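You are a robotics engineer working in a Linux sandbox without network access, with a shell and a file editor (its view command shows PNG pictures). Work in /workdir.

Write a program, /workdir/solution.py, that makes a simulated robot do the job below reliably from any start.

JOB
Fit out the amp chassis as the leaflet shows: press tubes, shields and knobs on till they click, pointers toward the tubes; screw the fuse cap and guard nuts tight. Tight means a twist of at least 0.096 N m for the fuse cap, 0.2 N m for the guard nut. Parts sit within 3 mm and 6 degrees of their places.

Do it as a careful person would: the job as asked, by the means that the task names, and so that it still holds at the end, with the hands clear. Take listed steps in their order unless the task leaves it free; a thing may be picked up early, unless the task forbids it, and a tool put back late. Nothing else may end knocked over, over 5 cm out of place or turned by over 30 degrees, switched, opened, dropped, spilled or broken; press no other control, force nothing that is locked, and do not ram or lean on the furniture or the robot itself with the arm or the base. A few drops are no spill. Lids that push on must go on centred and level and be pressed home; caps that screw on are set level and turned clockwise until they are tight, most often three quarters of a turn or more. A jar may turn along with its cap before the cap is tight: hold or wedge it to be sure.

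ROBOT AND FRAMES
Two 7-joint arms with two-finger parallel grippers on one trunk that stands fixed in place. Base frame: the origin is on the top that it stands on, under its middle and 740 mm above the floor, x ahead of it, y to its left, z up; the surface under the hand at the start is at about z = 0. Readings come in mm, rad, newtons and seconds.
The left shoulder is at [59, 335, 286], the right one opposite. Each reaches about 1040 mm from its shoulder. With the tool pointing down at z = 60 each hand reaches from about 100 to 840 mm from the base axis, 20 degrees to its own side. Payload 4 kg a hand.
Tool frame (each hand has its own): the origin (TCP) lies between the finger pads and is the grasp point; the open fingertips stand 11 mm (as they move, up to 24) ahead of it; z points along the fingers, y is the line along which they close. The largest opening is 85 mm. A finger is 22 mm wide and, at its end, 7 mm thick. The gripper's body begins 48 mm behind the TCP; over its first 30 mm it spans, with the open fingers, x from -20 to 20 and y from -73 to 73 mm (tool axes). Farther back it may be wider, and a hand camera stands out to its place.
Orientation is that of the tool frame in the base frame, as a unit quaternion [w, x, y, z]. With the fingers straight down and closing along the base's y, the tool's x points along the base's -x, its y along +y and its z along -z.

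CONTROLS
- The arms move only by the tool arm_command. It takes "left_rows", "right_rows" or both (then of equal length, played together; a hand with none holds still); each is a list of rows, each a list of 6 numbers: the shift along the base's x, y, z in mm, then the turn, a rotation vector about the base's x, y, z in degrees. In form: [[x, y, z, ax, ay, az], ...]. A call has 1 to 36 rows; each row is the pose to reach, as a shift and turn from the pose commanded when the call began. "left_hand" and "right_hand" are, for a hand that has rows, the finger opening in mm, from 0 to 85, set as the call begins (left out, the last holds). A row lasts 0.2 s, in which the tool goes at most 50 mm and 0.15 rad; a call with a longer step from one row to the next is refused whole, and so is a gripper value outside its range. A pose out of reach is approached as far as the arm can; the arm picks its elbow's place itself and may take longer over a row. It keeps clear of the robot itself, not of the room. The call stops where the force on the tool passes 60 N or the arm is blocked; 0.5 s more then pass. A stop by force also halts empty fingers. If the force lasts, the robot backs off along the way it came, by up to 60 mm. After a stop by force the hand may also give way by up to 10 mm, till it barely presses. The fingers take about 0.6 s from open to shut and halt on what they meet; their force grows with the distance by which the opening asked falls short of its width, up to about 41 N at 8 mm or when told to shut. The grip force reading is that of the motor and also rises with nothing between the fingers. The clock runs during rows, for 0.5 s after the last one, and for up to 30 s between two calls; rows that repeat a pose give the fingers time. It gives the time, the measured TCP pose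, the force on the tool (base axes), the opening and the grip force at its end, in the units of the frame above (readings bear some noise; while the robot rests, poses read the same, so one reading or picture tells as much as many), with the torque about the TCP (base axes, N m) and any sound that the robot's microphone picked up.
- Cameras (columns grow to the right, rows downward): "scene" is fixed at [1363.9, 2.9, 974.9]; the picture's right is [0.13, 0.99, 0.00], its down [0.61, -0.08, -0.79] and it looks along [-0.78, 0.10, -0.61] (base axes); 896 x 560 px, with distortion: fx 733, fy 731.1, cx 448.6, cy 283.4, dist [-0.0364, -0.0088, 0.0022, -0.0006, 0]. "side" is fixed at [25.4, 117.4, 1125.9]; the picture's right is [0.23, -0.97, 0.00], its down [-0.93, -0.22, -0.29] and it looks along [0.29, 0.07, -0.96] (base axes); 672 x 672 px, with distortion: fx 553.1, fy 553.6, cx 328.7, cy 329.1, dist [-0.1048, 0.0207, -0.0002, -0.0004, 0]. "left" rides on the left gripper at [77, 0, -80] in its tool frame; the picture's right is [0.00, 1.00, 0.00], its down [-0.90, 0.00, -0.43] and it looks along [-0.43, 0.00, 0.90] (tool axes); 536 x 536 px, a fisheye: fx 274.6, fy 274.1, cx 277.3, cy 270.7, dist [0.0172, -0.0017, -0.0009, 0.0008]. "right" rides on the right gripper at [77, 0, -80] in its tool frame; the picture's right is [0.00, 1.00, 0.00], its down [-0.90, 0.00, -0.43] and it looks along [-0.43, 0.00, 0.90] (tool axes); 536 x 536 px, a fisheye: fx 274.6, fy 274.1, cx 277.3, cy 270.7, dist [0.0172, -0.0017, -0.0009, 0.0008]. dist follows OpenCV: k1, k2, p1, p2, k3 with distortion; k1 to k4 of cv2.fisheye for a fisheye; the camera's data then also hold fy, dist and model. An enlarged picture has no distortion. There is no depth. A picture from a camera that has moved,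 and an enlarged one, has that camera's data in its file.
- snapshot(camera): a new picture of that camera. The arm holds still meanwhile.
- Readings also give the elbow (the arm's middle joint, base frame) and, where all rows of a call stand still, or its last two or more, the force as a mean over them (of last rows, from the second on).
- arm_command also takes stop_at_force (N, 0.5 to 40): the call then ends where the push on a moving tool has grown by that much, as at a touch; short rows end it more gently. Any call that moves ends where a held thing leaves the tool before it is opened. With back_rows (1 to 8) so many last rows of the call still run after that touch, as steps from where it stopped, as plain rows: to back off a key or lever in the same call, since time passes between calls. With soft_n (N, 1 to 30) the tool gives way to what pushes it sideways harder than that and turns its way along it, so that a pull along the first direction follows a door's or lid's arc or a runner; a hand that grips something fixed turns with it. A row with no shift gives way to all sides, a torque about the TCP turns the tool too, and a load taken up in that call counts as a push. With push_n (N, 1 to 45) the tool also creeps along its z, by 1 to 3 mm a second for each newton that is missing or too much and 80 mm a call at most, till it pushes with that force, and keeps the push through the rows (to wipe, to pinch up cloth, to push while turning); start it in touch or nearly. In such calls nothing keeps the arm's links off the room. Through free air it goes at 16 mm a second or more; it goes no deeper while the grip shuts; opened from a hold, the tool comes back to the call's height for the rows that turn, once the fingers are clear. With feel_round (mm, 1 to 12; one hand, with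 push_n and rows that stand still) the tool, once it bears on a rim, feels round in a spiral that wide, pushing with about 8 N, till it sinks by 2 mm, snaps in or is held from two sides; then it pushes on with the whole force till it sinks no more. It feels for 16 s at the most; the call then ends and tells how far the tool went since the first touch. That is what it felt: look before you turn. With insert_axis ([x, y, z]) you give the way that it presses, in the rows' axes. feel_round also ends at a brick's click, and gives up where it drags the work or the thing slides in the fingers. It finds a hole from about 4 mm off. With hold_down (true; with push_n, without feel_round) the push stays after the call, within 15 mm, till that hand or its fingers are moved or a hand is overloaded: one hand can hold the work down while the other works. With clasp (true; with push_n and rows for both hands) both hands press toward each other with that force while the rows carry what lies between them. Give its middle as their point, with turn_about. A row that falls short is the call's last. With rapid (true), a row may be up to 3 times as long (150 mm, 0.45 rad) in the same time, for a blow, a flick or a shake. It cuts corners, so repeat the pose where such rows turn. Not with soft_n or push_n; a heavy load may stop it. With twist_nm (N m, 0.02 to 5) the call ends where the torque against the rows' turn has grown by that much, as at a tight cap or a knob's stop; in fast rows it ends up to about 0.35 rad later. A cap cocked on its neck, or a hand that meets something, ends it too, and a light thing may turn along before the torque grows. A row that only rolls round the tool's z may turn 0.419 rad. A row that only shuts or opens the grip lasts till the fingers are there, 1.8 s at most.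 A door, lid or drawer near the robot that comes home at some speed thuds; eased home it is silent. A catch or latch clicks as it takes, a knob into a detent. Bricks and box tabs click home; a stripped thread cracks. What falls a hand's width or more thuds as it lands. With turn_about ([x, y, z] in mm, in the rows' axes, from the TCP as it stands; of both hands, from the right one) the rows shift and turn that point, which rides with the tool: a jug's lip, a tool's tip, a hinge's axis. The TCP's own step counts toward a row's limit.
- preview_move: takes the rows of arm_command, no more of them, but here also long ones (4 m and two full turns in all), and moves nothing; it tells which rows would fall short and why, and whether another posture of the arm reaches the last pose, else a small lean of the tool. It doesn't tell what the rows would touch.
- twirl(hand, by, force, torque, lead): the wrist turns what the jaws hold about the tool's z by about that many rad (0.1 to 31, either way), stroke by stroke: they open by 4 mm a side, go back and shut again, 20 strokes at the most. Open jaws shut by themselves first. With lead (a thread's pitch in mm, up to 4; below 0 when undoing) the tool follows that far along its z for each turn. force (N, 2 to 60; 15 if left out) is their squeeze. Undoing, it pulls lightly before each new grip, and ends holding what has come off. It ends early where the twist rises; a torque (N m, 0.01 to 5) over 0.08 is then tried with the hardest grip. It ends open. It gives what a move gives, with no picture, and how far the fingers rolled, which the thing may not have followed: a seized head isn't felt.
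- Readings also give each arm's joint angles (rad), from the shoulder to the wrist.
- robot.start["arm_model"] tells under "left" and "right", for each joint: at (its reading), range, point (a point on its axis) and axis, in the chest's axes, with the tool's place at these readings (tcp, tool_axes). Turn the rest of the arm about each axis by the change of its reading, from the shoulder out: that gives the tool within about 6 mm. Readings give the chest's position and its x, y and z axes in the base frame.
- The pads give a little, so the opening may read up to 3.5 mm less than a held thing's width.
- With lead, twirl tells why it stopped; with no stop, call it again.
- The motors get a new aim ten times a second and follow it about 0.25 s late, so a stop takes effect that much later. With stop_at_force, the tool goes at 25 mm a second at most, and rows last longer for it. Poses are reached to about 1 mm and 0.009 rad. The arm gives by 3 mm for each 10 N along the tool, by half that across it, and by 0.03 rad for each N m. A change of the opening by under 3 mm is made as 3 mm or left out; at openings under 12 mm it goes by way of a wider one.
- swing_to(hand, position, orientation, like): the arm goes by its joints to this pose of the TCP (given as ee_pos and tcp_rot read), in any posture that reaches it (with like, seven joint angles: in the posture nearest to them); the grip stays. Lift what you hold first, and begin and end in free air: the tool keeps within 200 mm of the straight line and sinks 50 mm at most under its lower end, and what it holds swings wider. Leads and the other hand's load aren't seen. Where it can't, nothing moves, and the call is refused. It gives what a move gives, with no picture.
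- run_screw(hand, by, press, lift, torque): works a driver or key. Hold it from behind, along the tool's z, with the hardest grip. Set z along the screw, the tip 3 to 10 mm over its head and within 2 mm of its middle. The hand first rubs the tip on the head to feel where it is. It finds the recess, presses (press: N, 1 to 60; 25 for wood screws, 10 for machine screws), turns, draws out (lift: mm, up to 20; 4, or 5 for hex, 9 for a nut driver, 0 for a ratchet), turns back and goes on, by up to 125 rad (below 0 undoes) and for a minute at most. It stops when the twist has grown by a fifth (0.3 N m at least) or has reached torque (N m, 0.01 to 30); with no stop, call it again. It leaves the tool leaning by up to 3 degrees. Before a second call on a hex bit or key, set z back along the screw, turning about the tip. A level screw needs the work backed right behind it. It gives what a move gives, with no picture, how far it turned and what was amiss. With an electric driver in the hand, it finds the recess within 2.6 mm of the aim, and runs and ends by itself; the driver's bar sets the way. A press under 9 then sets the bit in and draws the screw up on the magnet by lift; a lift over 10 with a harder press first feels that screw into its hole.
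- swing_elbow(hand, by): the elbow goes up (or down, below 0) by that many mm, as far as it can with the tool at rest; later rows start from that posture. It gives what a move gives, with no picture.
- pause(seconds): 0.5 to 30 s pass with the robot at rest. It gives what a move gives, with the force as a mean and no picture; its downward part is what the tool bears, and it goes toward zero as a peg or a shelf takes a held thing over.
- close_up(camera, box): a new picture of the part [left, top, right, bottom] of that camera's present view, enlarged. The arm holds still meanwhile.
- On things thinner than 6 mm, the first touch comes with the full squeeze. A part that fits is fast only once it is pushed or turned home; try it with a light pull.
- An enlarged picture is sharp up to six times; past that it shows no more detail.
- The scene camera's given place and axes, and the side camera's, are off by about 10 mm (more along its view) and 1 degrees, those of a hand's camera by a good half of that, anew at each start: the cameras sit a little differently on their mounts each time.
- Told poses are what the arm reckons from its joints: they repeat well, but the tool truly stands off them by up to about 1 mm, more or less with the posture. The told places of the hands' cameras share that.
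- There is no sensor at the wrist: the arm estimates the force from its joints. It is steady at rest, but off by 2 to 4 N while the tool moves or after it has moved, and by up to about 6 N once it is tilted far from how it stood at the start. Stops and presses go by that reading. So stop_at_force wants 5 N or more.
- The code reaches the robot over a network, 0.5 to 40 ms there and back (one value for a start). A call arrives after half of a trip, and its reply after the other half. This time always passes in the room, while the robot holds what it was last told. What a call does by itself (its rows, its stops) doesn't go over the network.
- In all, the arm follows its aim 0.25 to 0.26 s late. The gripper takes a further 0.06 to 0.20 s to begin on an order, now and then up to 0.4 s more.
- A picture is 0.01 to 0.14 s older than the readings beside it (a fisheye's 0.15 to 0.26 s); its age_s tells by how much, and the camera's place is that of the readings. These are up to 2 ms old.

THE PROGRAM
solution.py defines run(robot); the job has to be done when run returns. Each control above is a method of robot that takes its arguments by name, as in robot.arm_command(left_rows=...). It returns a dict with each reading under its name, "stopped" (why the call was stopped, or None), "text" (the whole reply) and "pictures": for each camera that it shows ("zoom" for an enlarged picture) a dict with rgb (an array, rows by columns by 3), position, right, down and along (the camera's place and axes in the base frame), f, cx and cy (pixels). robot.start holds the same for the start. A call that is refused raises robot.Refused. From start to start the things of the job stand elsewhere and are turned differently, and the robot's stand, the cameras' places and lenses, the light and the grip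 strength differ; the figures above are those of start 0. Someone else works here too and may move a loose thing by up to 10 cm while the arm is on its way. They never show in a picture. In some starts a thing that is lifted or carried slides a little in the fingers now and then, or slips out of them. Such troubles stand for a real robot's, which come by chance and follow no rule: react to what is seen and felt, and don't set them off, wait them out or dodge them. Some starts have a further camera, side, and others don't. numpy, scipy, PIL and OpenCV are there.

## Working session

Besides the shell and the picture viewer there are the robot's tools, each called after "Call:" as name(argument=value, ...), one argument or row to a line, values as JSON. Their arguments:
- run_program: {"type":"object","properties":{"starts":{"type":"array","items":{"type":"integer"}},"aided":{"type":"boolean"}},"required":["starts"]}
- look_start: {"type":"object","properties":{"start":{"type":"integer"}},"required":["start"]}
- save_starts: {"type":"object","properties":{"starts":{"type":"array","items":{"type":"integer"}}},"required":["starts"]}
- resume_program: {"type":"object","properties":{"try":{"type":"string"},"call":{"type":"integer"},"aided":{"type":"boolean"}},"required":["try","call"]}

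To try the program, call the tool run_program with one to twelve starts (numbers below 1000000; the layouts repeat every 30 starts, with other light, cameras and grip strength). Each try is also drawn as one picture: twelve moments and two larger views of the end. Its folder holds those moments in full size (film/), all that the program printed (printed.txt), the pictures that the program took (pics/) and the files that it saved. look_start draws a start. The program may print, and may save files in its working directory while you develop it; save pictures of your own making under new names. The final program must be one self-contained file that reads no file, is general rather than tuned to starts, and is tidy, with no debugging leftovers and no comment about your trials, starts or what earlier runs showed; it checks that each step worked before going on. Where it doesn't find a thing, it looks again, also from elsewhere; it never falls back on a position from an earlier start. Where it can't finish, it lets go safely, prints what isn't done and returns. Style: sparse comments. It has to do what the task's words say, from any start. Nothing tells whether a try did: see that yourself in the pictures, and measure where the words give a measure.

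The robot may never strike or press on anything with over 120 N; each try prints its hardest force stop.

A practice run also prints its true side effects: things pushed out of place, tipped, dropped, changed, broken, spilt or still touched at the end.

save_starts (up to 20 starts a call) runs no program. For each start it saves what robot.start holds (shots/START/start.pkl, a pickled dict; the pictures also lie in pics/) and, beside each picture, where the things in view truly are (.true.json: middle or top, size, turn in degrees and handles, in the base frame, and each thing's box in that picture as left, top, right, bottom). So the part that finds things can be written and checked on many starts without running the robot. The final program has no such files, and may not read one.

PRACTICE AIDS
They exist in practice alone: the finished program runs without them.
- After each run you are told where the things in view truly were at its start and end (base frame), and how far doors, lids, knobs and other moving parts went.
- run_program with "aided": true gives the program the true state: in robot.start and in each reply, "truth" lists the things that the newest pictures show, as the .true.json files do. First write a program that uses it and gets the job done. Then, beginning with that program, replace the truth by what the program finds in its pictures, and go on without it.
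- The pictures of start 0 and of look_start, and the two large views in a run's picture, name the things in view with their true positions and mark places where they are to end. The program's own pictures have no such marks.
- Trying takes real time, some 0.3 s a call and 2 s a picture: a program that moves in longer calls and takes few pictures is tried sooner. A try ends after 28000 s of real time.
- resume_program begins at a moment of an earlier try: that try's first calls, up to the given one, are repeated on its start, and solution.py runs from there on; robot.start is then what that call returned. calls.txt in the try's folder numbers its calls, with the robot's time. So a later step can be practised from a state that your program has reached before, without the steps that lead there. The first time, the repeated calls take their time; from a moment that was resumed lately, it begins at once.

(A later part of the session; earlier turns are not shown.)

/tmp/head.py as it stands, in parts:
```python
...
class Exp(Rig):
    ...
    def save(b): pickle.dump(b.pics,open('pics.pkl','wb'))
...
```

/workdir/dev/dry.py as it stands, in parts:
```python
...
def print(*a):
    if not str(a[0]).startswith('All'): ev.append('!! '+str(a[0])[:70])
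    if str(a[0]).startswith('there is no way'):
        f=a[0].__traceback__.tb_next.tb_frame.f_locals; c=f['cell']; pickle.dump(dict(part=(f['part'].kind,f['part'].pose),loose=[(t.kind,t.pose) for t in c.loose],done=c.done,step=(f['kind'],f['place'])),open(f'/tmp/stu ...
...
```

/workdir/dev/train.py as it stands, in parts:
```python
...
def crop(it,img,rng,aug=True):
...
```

```bash
cd /workdir/dev; cat p7_job.py
```

```text
# ---------------------------------------------------------------- the cell

FIXTURES = ("tube tray", "parts tray", "cable tray", "bin", "leaflet")
COVERS = {"shield": "preamp tube", "fuse cap": "fuse"}
PATIENCE = 2500


class Cell:
    """The robot's readings and what is known of the things round it."""

    def __init__(self, robot):
        self.robot, self.now, self.clicked = robot, dict(robot.start), False
        self.fixed = {kind: Thing(kind, np.eye(4)) for kind in ("table", "room", "trunk", "unseen")}
        self.loose, self.done, self.rested, self.missed, self.rng = [], [], [], [], np.random.default_rng(0)
        self.lost, self.busy, self.failures, self.pushes = None, None, 0, 0
        self.arms = [Arm(self, name) for name in HANDS]

    def call(self, name, **arguments):
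        try:
            reply = getattr(self.robot, name)(**arguments)
        except self.robot.Refused as refusal:
            raise Trouble(f"{name} was refused: {refusal}") from None
        self.now.update(reply)
        for sound in re.findall("snap|click|pop", " ".join(re.findall("heard:.*", reply["text"]))):
            self.clicked = sound != "pop"
        return reply

    @property
    def chassis(self):
        return self.fixed["chassis"]

    def seated(self, kind, place):
        return Thing(kind, self.chassis.pose @ frame((*place, SEATS[kind].home)))

    @property
    def things(self):
        return [*self.fixed.values(), *self.loose, *(arm.column for arm in self.arms), *(self.seated(*step) for step in self.done)]

    def besides(self, part):
        return [thing for thing in self.things if thing is not part]

    def make_way(self, arm):
        self.busy = arm
        for other in self.arms:
            if other is not arm and norm(other.q - other.parked) > 0.15:
                other.travel(other.parked)

    def arm_near(self, point):
        return self.arms[int(point[1] < 0)]

    def survey(self):
        """Find the chassis, set both cameras true by it, and find everything else."""
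        arms, views = sorted(self.arms, key=lambda arm: abs(arm.pose[1, 3])), []
        for _ in range(3):
            views += arms[0].look([(290, y, 50) for y in (-110, 0, 110)], 370, views, 180)
            chassis = find_flat("chassis", views)
            if chassis and fit(chassis, views, FLAT, reaches=(25, 18, 12, 8, 5), arm=arms[0]).sureness > 0.3:
                break
        else:
            raise Trouble("the chassis is not to be seen")
        self.fixed["chassis"], views = chassis, []
        for arm in arms:
            self.calibrate(arm, arm is arms[0])
            views += self.sweep(arm)
        for kind in FIXTURES:
            if not self.locate(kind, views):
                views += [view for arm in arms for view in self.sweep(arm, views)]
                self.locate(kind, views)
        del self.fixed["unseen"]
        self.take_in(views)

    def locate(self, kind, views):
        """Find a fixture; whether the views bear it out well."""
        others = [self.fixed[other] for other in ("chassis", *FIXTURES) if other in self.fixed and other != kind]
        if fixture := find_flat(kind, views, 0, others):
            self.fixed[kind] = fit(fixture, views, FLAT, reaches=(20, 12, 8, 5, 4))
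        return fixture and fixture.sureness > 0.08

    def calibrate(self, arm, first):
        targets = apply(self.chassis.pose, [(0, 90, 60), (-40, 0, 60), (20, 90, 60), (-50, -70, 60)] * 2)
        seen = Thing("chassis", self.chassis.pose)
        fit(seen, arm.look(targets, 250), FLAT, reaches=(22, 16, 12, 8, 5, 4, 3, 3), arm=arm)
        if first:
            self.chassis.pose = seen.pose
        arm.shift += self.chassis.pose[:3, 3] - seen.pose[:3, 3]

    def sweep(self, arm, earlier=(), distance=380):
        x, y = self.chassis.pose[:2, 3]
        places = [(-150, 60), (20, 20), (150, 150), (160, 330), (120, 480), (0, 500), (-160, 470), (0, 330), (-170, 250), (0, 230)]
        places = np.array(places) + self.rng.normal(0, 60 * bool(self.failures), (len(places), 2))
        return arm.look([(max(x + a, 130), y + arm.side * b, 10) for a, b in places], distance, earlier, 180)

    def take_in(self, views, near=UP, radius=70):
        """Add what the views show to the loose parts, and forget what was known near a point."""
        seated, fixed, fresh = [self.seated(*step) for step in self.done], list(self.fixed.values()), []
        kept = [part for part in self.loose if norm(part.middle - near) > radius]
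        found = sorted((part for kind in PARTS for part in find_parts(kind, views, fixed)), key=lambda part: -part.sureness)
        found = [part for part in found if clearance(part.middle[None, None], 0, fixed)[0] > -part.high[1] / 3]
        for rank, part in enumerate(found):
            rivals = found[:rank] + kept + [t for t in seated if t.kind != COVERS.get(part.kind)]
            fresh += [part] * (not any(same_place(part, t) for t in rivals))
        self.loose = kept + [part for part in fresh if borne(part, fixed + seated + kept + fresh)]
        self.loose = [part for part in self.loose if part.middle[2] < DECK + 12 or part in self.likely(part.kind)]

    def circle(self, point, distance):
        """Views of a point from three sides, and after failures from more."""
        return self.arm_near(point).look([point] * (3 + min(self.failures, 2)), distance)

    def inspect(self, point, distance):
        views = self.circle(point, distance)
        self.take_in(views, point, 70 * (len(views) > 1))

    def left(self, kind):
        return PARTS[kind] - sum(step[0] == kind for step in self.done)

    def likely(self, kind):
        """The loose parts of a kind, no more of them than there can be."""
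        return sorted((part for part in self.loose if part.kind == kind), key=lambda part: -part.sureness)[:self.left(kind)]

    def seek(self, kind, near, wanted=1, sweeps=4):
        """Look about, first near a point, till so many loose parts of the kind are known."""
        arms, views = sorted(self.arms, key=lambda arm: arm is not self.arm_near(near)), []
        if len(self.likely(kind)) < wanted:
            self.inspect(near, 300)
        for distance, arm in list(itertools.product((380, 270), arms))[:sweeps]:
            if len(self.likely(kind)) < wanted:
                views += self.sweep(arm, views, distance)
                self.take_in(views[-20:], near, 0)
        return self.likely(kind)

    def find(self, kind):
        """A loose part of the kind, seen from close by; the uppermost comes first."""
        where = self.chassis.middle
        for _ in range(4):
            if not (parts := self.seek(kind, where)):
                break
            guess = max(parts, key=lambda part: part.middle[2] + 30 * self.failures * self.rng.random())
            if part := self.closer(guess):
                return part
            where = guess.middle
        raise Trouble(f"no {kind} is to be found")

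    def closer(self, part):
        self.inspect(part.middle, 300 if part.kind == "guard" else 200)
        least = max(SURE - 0.05 * (self.failures + (part.kind == "knob")), FAINT)
        seen = [p for p in self.loose if p.kind == part.kind and p.sureness > least and norm(p.middle - part.middle) < 50]
        return min(seen, key=lambda p: norm(p.middle - part.middle), default=None)

    def check_seat(self, home):
        """Look what lies about a seat, and follow the chassis if it has been moved; whether it has."""
        views, moved = self.circle(home.middle, 250), False
        if len(views) > 1 and (seen := find_flat("chassis", views)):
            least = max(fit(self.chassis, views, reaches=()).sureness, 0.12)
            fit(seen, views, FLAT, reaches=(25, 18, 12, 8, 5, 4, 3))
            moved = seen.sureness > least and norm(apply(seen.pose @ inv(self.chassis.pose), home.middle) - home.middle) > 2
        if moved:
            self.chassis.pose = seen.pose
            seated = [self.seated(*step) for step in self.done]
            self.loose = [part for part in self.loose if not any(t.kind == part.kind and same_place(part, t) for t in seated)]
        self.take_in(views, home.middle, 0)
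        return moved

    def in_seat(self, home):
        """The loose part, if any, that is in a seat or in the way to it."""
        skin = apply(home.pose, home.skin())
        gaps = {part: part.distance(skin).min() for kind in PARTS for part in self.likely(kind) if part.middle[2] > DECK}
        return min((part for part in gaps if gaps[part] < 15), key=gaps.get, default=None)

    def grasps(self, part, shaky=False):
        """After failures the order is shuffled; grasps come late where one has missed, and not at all where two have."""
        options = grasps(part, self.besides(part), shaky or self.failures > 1)
        luck = {id(grasp.hold): self.rng.normal(0, 0.3 * min(self.failures, 3)) for grasp in options}
        misses = [sum(alike(grasp.tool, T) for T in self.missed) for grasp in options]
        costs = [grasp.cost + luck[id(grasp.hold)] + 4 * count for grasp, count in zip(options, misses)]
        return [options[k]._replace(cost=costs[k]) for k in np.argsort(costs) if misses[k] < 2]


def alike(A, B):
    return norm(A[:3, 3] - B[:3, 3]) < 12 and A[:3, 2] @ B[:3, 2] > 0.98 and abs(A[:3, 1] @ B[:3, 1]) > 0.9


def borne(part, things):
    """Whether something is near enough to a part to bear it."""
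    return clearance(apply(part.pose, part.skin())[None], 0, [t for t in things if t is not part])[0] < 9


def same_place(a, b):
    return min((one.distance(other.middle[None])[0] for one, other in ((a, b), (b, a)) if other.kind != "guard"), default=0) < 2


# ---------------------------------------------------------------- handling

def pick(cell, plan):
    arm, part, grasp, hold = plan.arm, plan.part, plan.grasp, plan.grasp.hold
    cell.make_way(arm)
    arm.grip(grasp.opening)
    arm.travel(picking(arm, grasp, arm.obstacles(part), plan.onward)[0])
    view = arm.picture(part.middle, {"guard": 180, **dict.fromkeys(SMALL, 80)}.get(part.kind, 130)).suited(part.kind)
    seen = fit(Thing(part.kind, part.pose), [view], vec(0.3, 0.3, 0.01, 1e-4, 1e-4, 0.005), reaches=(5, 4, 3))
    if seen.sureness < FAINT and not cell.failures:
        raise Trouble(f"the {part.kind} is not where it was")
    tool = seen.pose @ inv(part.pose) @ grasp.tool if seen.sureness > SURE and norm(seen.middle - part.middle) < 6 else grasp.tool
    arm.line(backed(tool, 45))
    before = arm.read("force")
    # A fuse that lies flat is so thin that the pads have to touch the ground.
    for _ in range(2):
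        if not arm.line(lifted(tool, -1.5 * (part.kind == "fuse" and part.axis[2] < 0.5)), step=3, stop_at_force=7):
            break
    if reached := norm(arm.pose[:3, 3] - tool[:3, 3]) < 2.5:
        arm.grip(hold.width - 10)
    if not reached or not max(-5, -hold.width / 2) < arm.width - hold.width < 3.5 or norm(arm.read("force") - before) > 12:
        cell.missed.append(tool)
        let_go(arm, grasp.opening)
        raise Trouble(f"the fingers missed the {part.kind}")
    cell.loose.remove(part)
    off, arm.held, arm.gripped = inv(arm.pose) @ tool, part, arm.width
    arm.in_hand = frame(off[:3, 3] * (1, 0, 1), turn(rotvec(off[:3, :3]) * (0, 1, 0))) @ hold.pose
    if arm.line(lifted(arm.aim, 70), step=5, stop_at_force=40 if part.kind == "knob" else 25):
        let_go(arm, grasp.opening)
        raise Trouble(f"the {part.kind} does not come up")


def let_go(arm, opening=None):
    if arm.held:
        arm.held.pose = arm.load
        arm.cell.loose.append(arm.held)
    arm.held = None
    arm.grip(opening or arm.width + PLAY + 1)
    arm.line(backed(arm.aim, 60), step=10)


def bring(arm, goal):
    """Carry the held part to above the goal; the tool's pose at the goal."""
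    _, tool, q = placing(arm, Hold(arm.in_hand, arm.gripped, 0, 0), goal, arm.obstacles(), 0.3)
    arm.travel(q)
    return tool


def put_down(arm, goal):
    tool = bring(arm, goal)
    arm.sink(lifted(tool, -hand_gap(tool[None], arm.width + PLAY, arm.cell.things)[0]))
    let_go(arm)


def push(cell, part, yielding=()):
    """Shove the part to where it can be grasped; whether there was a way."""
    if not (found := best_push(cell.arms, part, cell.besides(part), yielding, cell.pushes)):
        return False
    arm, q, start, stroke, rolls = found
    cell.pushes += 1
    cell.make_way(arm)
    arm.grip(0)
    arm.travel(q)
    arm.line(backed(start, 45))
    stopped = arm.line(lifted(start, -6 * rolls), step=3, stop_at_force=6)
    if rolls:
        arm.line(shifted(arm.aim, stroke), step=3, push_n=5)
    elif not stopped:
        arm.line(shifted(start, stroke), step=4, stop_at_force=15)
    went = (arm.pose[:3, 3] - start[:3, 3]) * (1, 1, 0)
    part.pose = shifted(part.pose, went / (1 + rolls))
    arm.line(backed(shifted(arm.aim, -2 * (not rolls) * unit(stroke)), 60), step=10)
    if norm(went) < norm(stroke) / 2:
        raise Trouble(f"the {part.kind} does not give way")
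    return True


def relocate(cell, part, goal=None, shaky=False):
    """Put the part somewhere else, best so that it can go on from there to the goal; whether there was a way."""
    things, options, ways = cell.besides(part), cell.grasps(part, shaky), []
    for rest in itertools.chain(rests(part, cell.arms, things), as_it_is(part, cell.arms, things)) if options else ():
        tried = any(norm(T - rest.poses[0]).max() < 0.5 for T in cell.rested)
        if not tried and (plan := best_plan(cell.arms, part, options, rest, things, 6)):
            ways.append((plan, rest))
            if goal is None or leads_on(cell, Thing(part.kind, rest.poses[0]), goal, things):
                del ways[:-1]
                break
    if ways:
        plan, rest = ways[0]
        pick(cell, plan)
        cell.rested.append(rest.poses[0])
        put_down(plan.arm, rest)
    return bool(ways)


def make_room(cell, part, goal=None):
    """Move a part that cannot be taken as it lies, or else one of its neighbours."""
    if relocate(cell, part, goal) or push(cell, part) or relocate(cell, part, goal, True):
        return
    skin = apply(part.pose, part.skin())
    near = sorted((t for t in cell.loose if t is not part and t.distance(skin).min() < 70), key=lambda t: t.distance(skin).min())[:3]
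    if any((seen := cell.closer(other)) and (relocate(cell, seen) or push(cell, seen)) for other in near):
        return
    if not any((seen := cell.closer(other)) and push(cell, seen, cell.loose) for other in [part, *near]):
        cell.missed.clear()
        raise Trouble("there is no way to take the next part")


def leads_on(cell, part, goal, things):
    if part.axis[2] < 0.5 and goal.slant < 60:
        goal = next(rest for rest in rests(part, cell.arms, things) if part.axis[2] > -0.9 or rest.poses[0, 2, 2] < 0.5)
    return best_plan(cell.arms, part, grasps(part, things), goal, things, 1)


def recover(cell):
    """After trouble, put down what a hand holds, and look for what has slipped out."""
    for arm in cell.arms:
        if part := arm.held:
            arm.line(lifted(arm.aim, 30), step=10, stop_at_force=15)
            part.pose, hold, back = arm.load, Hold(arm.in_hand, arm.gripped, 0, 0), loosely(part.pose[None], part)
            goals = itertools.chain(rests(part, cell.arms, cell.things), as_it_is(part, cell.arms, cell.things), [back])
            if goal := next((goal for goal in goals if placing(arm, hold, goal, arm.obstacles())[0] < np.inf), None):
                put_down(arm, goal)
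            else:
                arm.sink(lifted(arm.aim, -part.middle[2]))
                let_go(arm)
    if part := cell.lost:
        cell.lost = None
        cell.seek(part.kind, part.middle * (1, 1, 0) + 40 * UP, cell.left(part.kind), 1)


# ---------------------------------------------------------------- fitting

def insert(cell, arm, kind, goal):
    """Lower the held part into its seat; where it catches on the rim, feel round for the hole."""
    seat = SEATS[kind]
    rest = lifted(bring(arm, goal), seat.rest - seat.home)
    cell.clicked, caught = False, (seat.ledge - seat.rest) / 2
    depth = 6 if kind == "guard nut" else 3
    if (high := arm.sink(lifted(rest, -depth)) - depth) > caught:
        arm.through([arm.aim] * 3, push_n=10, feel_round=4, insert_axis=[0, 0, -1])
        high = arm.sink(lifted(arm.aim, rest[2, 3] - depth - arm.aim[2, 3])) - depth
    # A nut that is upside down goes too deep.
    if flipped := kind == "guard nut" and high < -2.5:
        arm.in_hand = arm.in_hand @ frame((0, 0, 17), DOWN)
    if flipped or high > caught:
        arm.line(lifted(rest, goal.rise), step=5, stop_at_force=15)
        raise Trouble(f"the {kind} does not go into its seat")


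def come_over(cell, part, goal, level, width):
    """Bring the better hand to above a part in its seat; the arm, and the tool's pose with the fingertips at a level on the part."""
    things, plans = cell.besides(part), []
    for arm, slant in itertools.product(cell.arms, (0, 9, -9)):
        hold = Hold(frame((0, 0, tip(width)), turn((0, 1, 0), slant)) @ frame((0, 0, level), DOWN), width, 0, 0)
        cost, tool, q = placing(arm, hold, goal, things + arm.other.aside, 0.5)
        plans.append((cost + abs(slant) / 3 + arm.misses + norm(arm.pose[:3, 3] - part.middle) / 300, arm, tool, q))
    _, arm, tool, q = min(plans, key=lambda plan: plan[0])
    cell.make_way(arm)
    arm.grip(width and width + PLAY + 1)
    arm.travel(q)
    return arm, tool


def press_on_top(cell, part, home):
    arm, tool = come_over(cell, part, Goal(home.pose @ spins(15), 25), home.high[2] + 2, 0)
    arm.sink(lifted(tool, -4))
    arm.press(52)
    arm.line(backed(arm.aim, 60))
    if not cell.clicked:
        raise Trouble(f"the {part.kind} does not click")


def screw(cell, part, home, fresh):
    """Run the part down stroke by stroke, the last ones slowly, till the pads slip on it against a full twist."""
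    seat, width = SEATS[part.kind], BANDS[part.kind][0][2]
    goal, opening, thread = Goal(home.pose @ spins(6), 35, screwed=True), width + PLAY + 1, 360 * (seat.rest - seat.home)
    arm, tool = come_over(cell, part, goal, 6.5, width)
    things, ends = arm.obstacles(part), []
    for way in (-5, 5):
        end, q = 3 * way, arm.kin.track(arm.q, tool)[0]
        while abs(end) < 75:
            q, reached = arm.kin.track(q, pose := goal.rolled(tool, end + way))
            if not (reached and arm.kin.spans(pose)) or arm.kin.slack(q) < 0.1 or hand_gap(pose[None], opening, things)[0] < 0.5:
                break
            end += way
        ends.append(end)

    def roll(start, end, step, jaws):
        arm.through([goal.rolled(tool, by) for by in np.linspace(start, end, int(abs(end - start) / step) + 2)[1:]], jaws)
        return arm.read("ft_torque")[2]

    (back, forth), at, turned, twists = ends, 0, 0, []
    try:
        free = not arm.line(tool, step=4, stop_at_force=9)
        while free and turned < thread + 1080 and sum(twists[-3:]) < 3 * TIGHT:
            roll(at, back, 8, opening)
            slow = turned >= fresh * thread
            at = min(forth, back + 60) if slow else forth
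            twist = roll(back, at, 2 if slow else 8, 0)
            turned, free = turned + at - back, abs(arm.width - width) < 4
            if slow:
                arm.grip(opening)
                twists.append(free * (twist - arm.read("ft_torque")[2]))
    finally:
        let_go(arm, opening)
    if sum(twists[-3:]) < 3 * TIGHT:
        raise Trouble(f"the {part.kind} does not get tight")


def sits(part, home):
    off = inv(home.pose) @ part.pose
    turned = part.kind == "knob" and abs(yaw_of(off)) > 5
    return norm(off[:2, 3]) < 3 and angle(off[:3, 2], UP) < 9 and -4 < off[2, 3] < 10 and not turned


def check_pointer(cell, part, home):
    """A knob clicks on whichever way it points."""
    views = [view.suited("knob") for view in cell.circle(home.middle, 200)]
    guesses = [Thing("knob", T) for T in home.pose @ spins(30) if len(views) > 1]
    seen = max((fit(guess, views, vec(1, 1, 1, 0.01, 0.01, 1)) for guess in guesses), key=lambda guess: guess.sureness, default=None)
    if seen and seen.sureness > SURE and not sits(seen, home):
        part.pose = seen.pose
        raise Trouble("the knob points the wrong way")


def install(cell, kind, place):
    """One attempt at a step: it ends with the step done, with a part moved to a better place, or in trouble."""
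    if cell.failures:
        cell.check_seat(cell.seated(kind, place))
    seat, home = SEATS[kind], cell.seated(kind, place)
    goal, part = Goal(home.pose @ symmetries(kind), seat.over - seat.home, seat.slant), cell.in_seat(home)
    cell.clicked = False
    if fresh := not (part and part.kind == kind and kind in THREADED + CLICKING and sits(part, home) and cell.failures % 2):
        part = part and cell.closer(part) or cell.find(kind)
        if part.kind != kind:
            return make_room(cell, part)
        if cell.failures % 4 == 3 and push(cell, part):
            raise Trouble(f"the {kind} had to be moved")
        if not (plan := best_plan(cell.arms, part, cell.grasps(part), goal, cell.besides(part))):
            return make_room(cell, part, goal)
        pick(cell, plan)
        insert(cell, plan.arm, kind, goal)
        if kind in CLICKING:
            plan.arm.press(28)
        let_go(plan.arm)
    if kind in THREADED:
        screw(cell, part, home, fresh)
    if kind in CLICKING and not cell.clicked:
        press_on_top(cell, part, home)
    if kind == "knob":
        check_pointer(cell, part, home)
    if kind not in THREADED + CLICKING and cell.check_seat(home):
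        raise Trouble("the chassis has been moved")
    cell.loose = [other for other in cell.loose if other is not part and norm(other.middle - home.middle) > 20]
    cell.done.append((kind, place))


def carry_out(cell, step):
    """Attempt a step till it is done, within a limit of time."""
    start, cell.failures, cell.pushes, cell.rested, cell.missed = cell.now["t"], 0, 0, [], []
    for arm in cell.arms:
        arm.misses = 0
    for _ in range(24):
        if step in cell.done or cell.now["t"] > start + PATIENCE:
            break
        try:
            if "unseen" in cell.fixed:
                cell.survey()
            recover(cell)
            install(cell, *step)
        except Trouble as trouble:
            print(trouble)
            cell.failures += 1
            cell.busy.misses += 1
    return step in cell.done


def run(robot):
    cell = Cell(robot)
    steps = [(kind, place) for kind, seat in SEATS.items() for place in seat.places]
    try:
        all(carry_out(cell, step) for step in steps)
        recover(cell)
        cell.make_way(None)
    except Trouble as trouble:
        print(trouble)
    missing = [kind for kind, place in steps if (kind, place) not in cell.done]
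    print("Not done: " + ", ".join(missing) if missing else "All parts are fitted.")
```

```bash
cd /workdir; python3 - <<'E'
from PIL import Image, ImageDraw
import glob
ss=[1020,1022,1023,1024,1025,1027,1028,1029,1030,1031,1035,1040]
f=sorted(glob.glob('runs/029_start1020/film/*'))[-1]
print(Image.open(f).size, Image.open('runs/029_start1020/film.png').size)
E
```

```text
(640, 400) (1280, 1000)
```

View /workdir/runs/029_start1025/film.png

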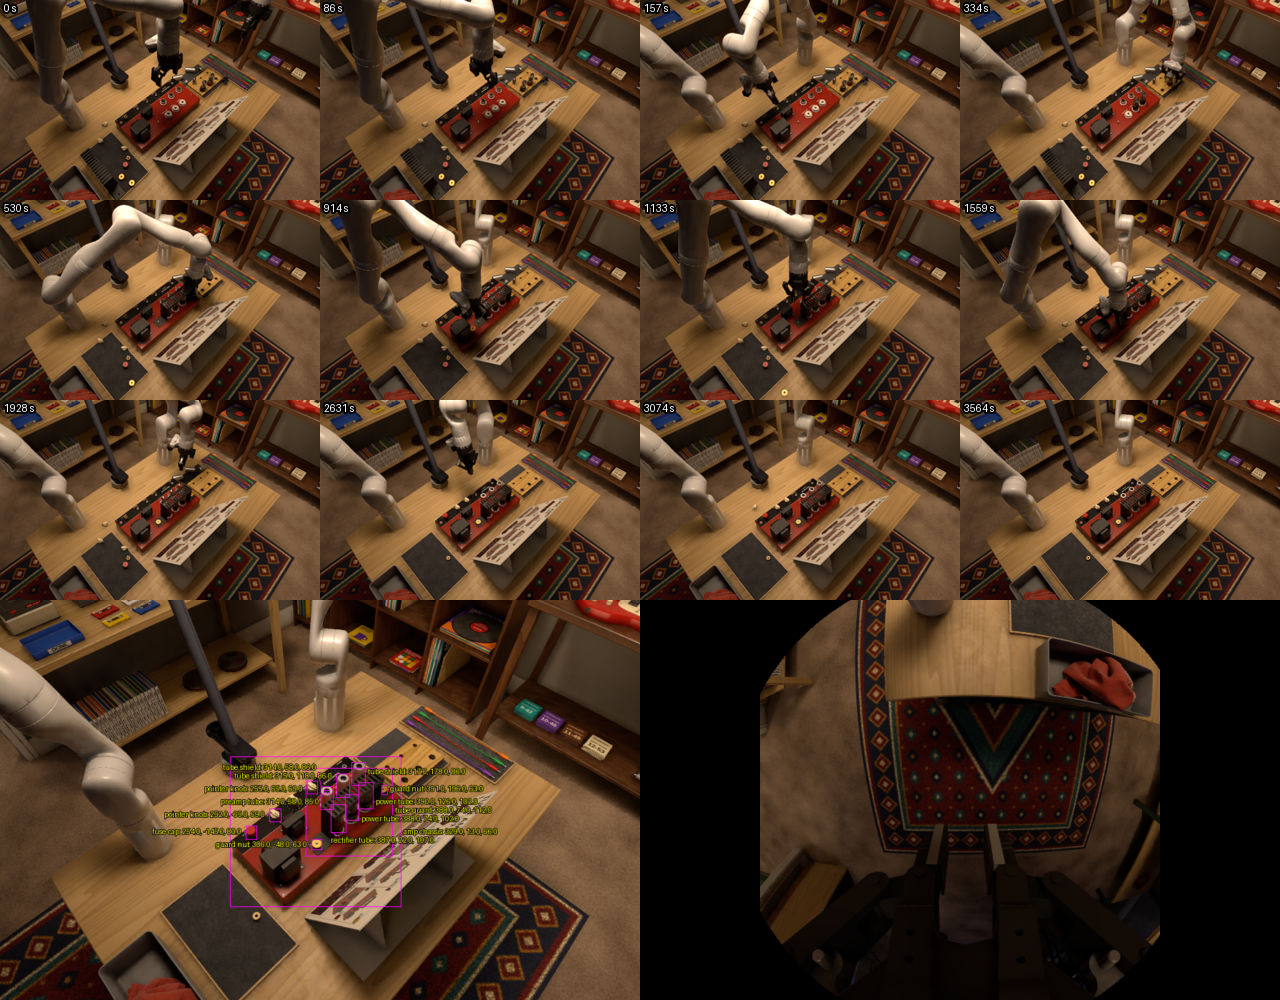

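```bash
cd /workdir; python3 - <<'E'
from PIL import Image, ImageDraw
import glob
fs=sorted(glob.glob('runs/029_start1025/film/*'))
print(fs)
out=Image.new('RGB',(1500,1200))
for k,i in enumerate((0,8,9,11)):
    im=Image.open(fs[i]).crop((150,130,400,330+0)).resize((750,600),Image.LANCZOS)
    out.paste(im,((k%2)*750,(k//2)*600))
out.save('view/e1025.png')
E
ls runs/029_start1025/pics | tail -12; ls runs/029_start1025/pics | wc -l
```

```text
['runs/029_start1025/film/00_0s.png', 'runs/029_start1025/film/01_86s.png', 'runs/029_start1025/film/02_157s.png', 'runs/029_start1025/film/03_334s.png', 'runs/029_start1025/film/04_530s.png', 'runs/029_start1025/film/05_914s.png', 'runs/029_start1025/film/06_1133s.png', 'runs/029_start1025/film/07_1559s.png', 'runs/029_start1025/film/08_1928s.png', 'runs/029_start1025/film/09_2631s.png', 'runs/029_start1025/film/10_3074s.png', 'runs/029_start1025/film/11_3564s.png']
973_zoom.json
973_zoom.png
975_zoom.json
975_zoom.png
978_zoom.json
978_zoom.png
980_zoom.json
980_zoom.png
982_zoom.json
982_zoom.png
985_zoom.json
985_zoom.png
584
```

View /workdir/view/e1025.png

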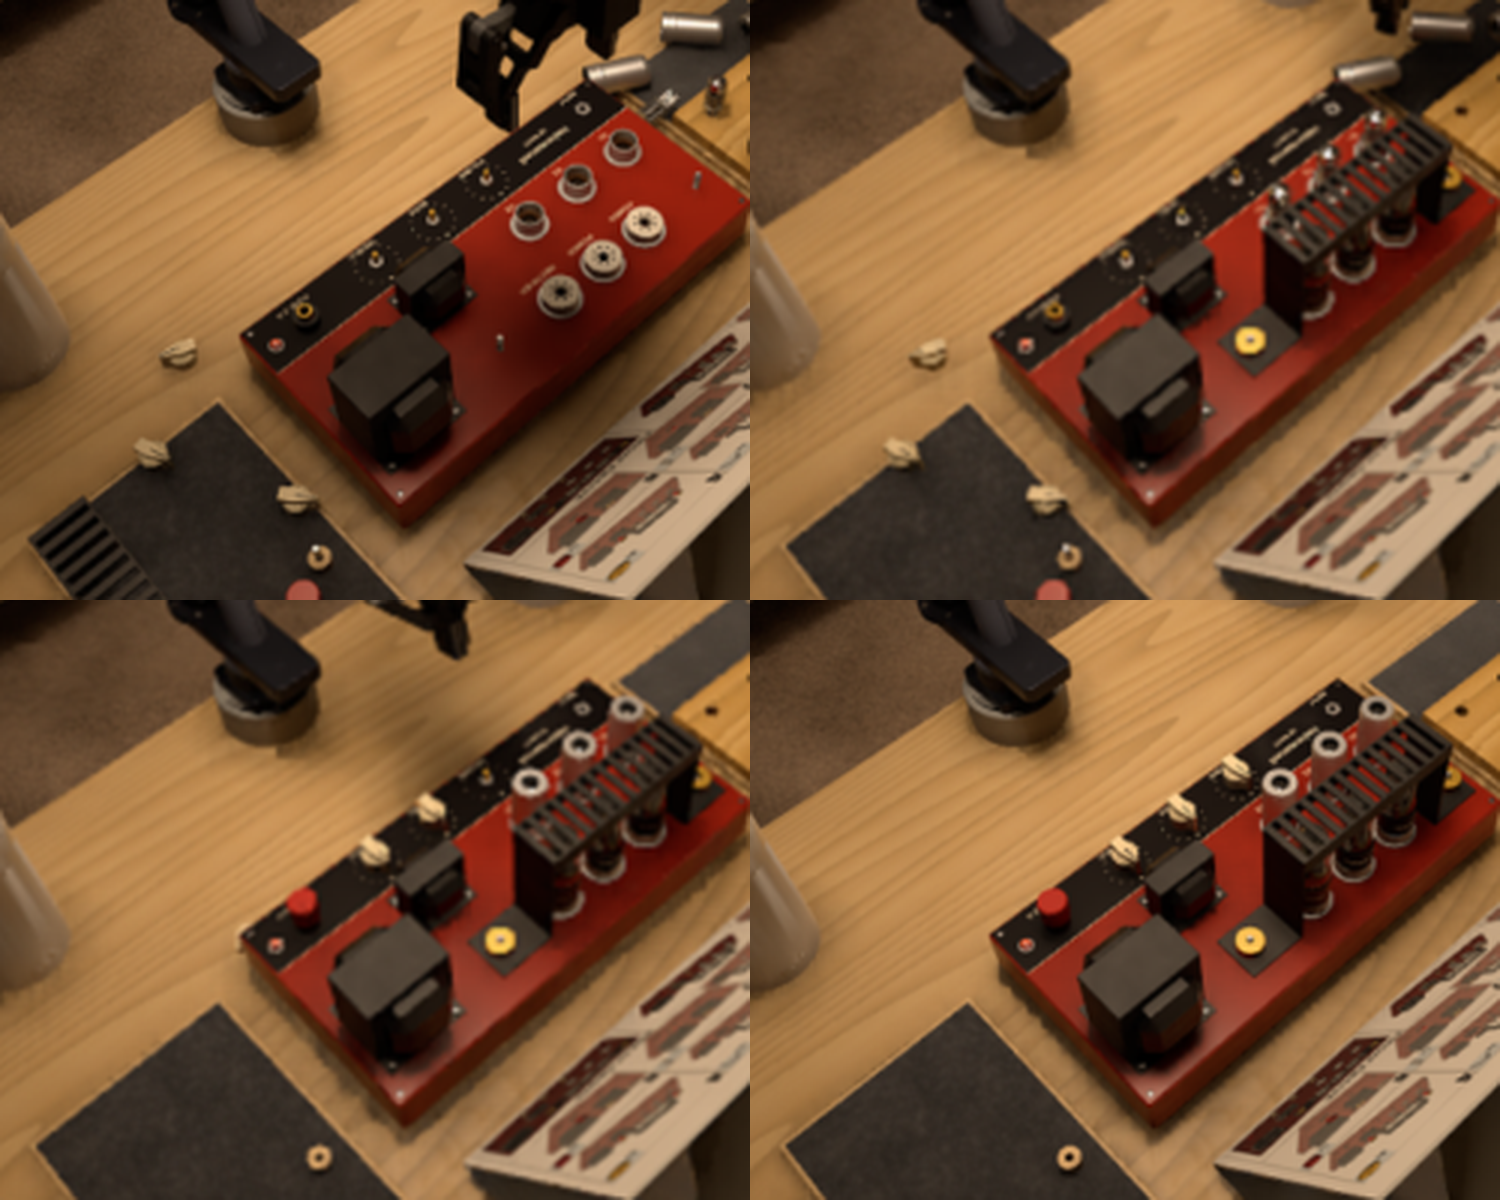

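```bash
cd /workdir; cat > dev/ends.py <<'E'
"""ends.py RUNPREFIX out: last film frame of each try, cropped round the red deck"""
import sys, glob, numpy as np, cv2
from PIL import Image, ImageDraw
ds=sorted(glob.glob(f'/workdir/runs/{sys.argv[1]}_start*'))
W,H=480,360
out=Image.new('RGB',(W*4,H*((len(ds)+3)//4)))
for k,d in enumerate(ds):
    im=Image.open(sorted(glob.glob(d+'/film/*'))[-1]).convert('RGB'); a=np.asarray(im).astype(int)
    m=((a[...,0]>90)&(a[...,0]>2.6*a[...,1])&(a[...,0]>2.8*a[...,2])).astype(np.uint8)
    m[:, :140]=0; m[:,500:]=0; m[:90]=0; m[330:]=0
    s=cv2.boxFilter(m.astype(np.float32),-1,(110,90))
    y,x=np.unravel_index(s.argmax(),s.shape)
    c=im.crop((x-110,y-100,x+110,y+65)).resize((W,H),Image.LANCZOS)
    ImageDraw.Draw(c).text((4,4),d.split('start')[-1],fill='yellow')
    out.paste(c,((k%4)*W,(k//4)*H))
out.save(sys.argv[2])
E
python3 dev/ends.py 029 view/ends029.png
```

```text
(no output)
```

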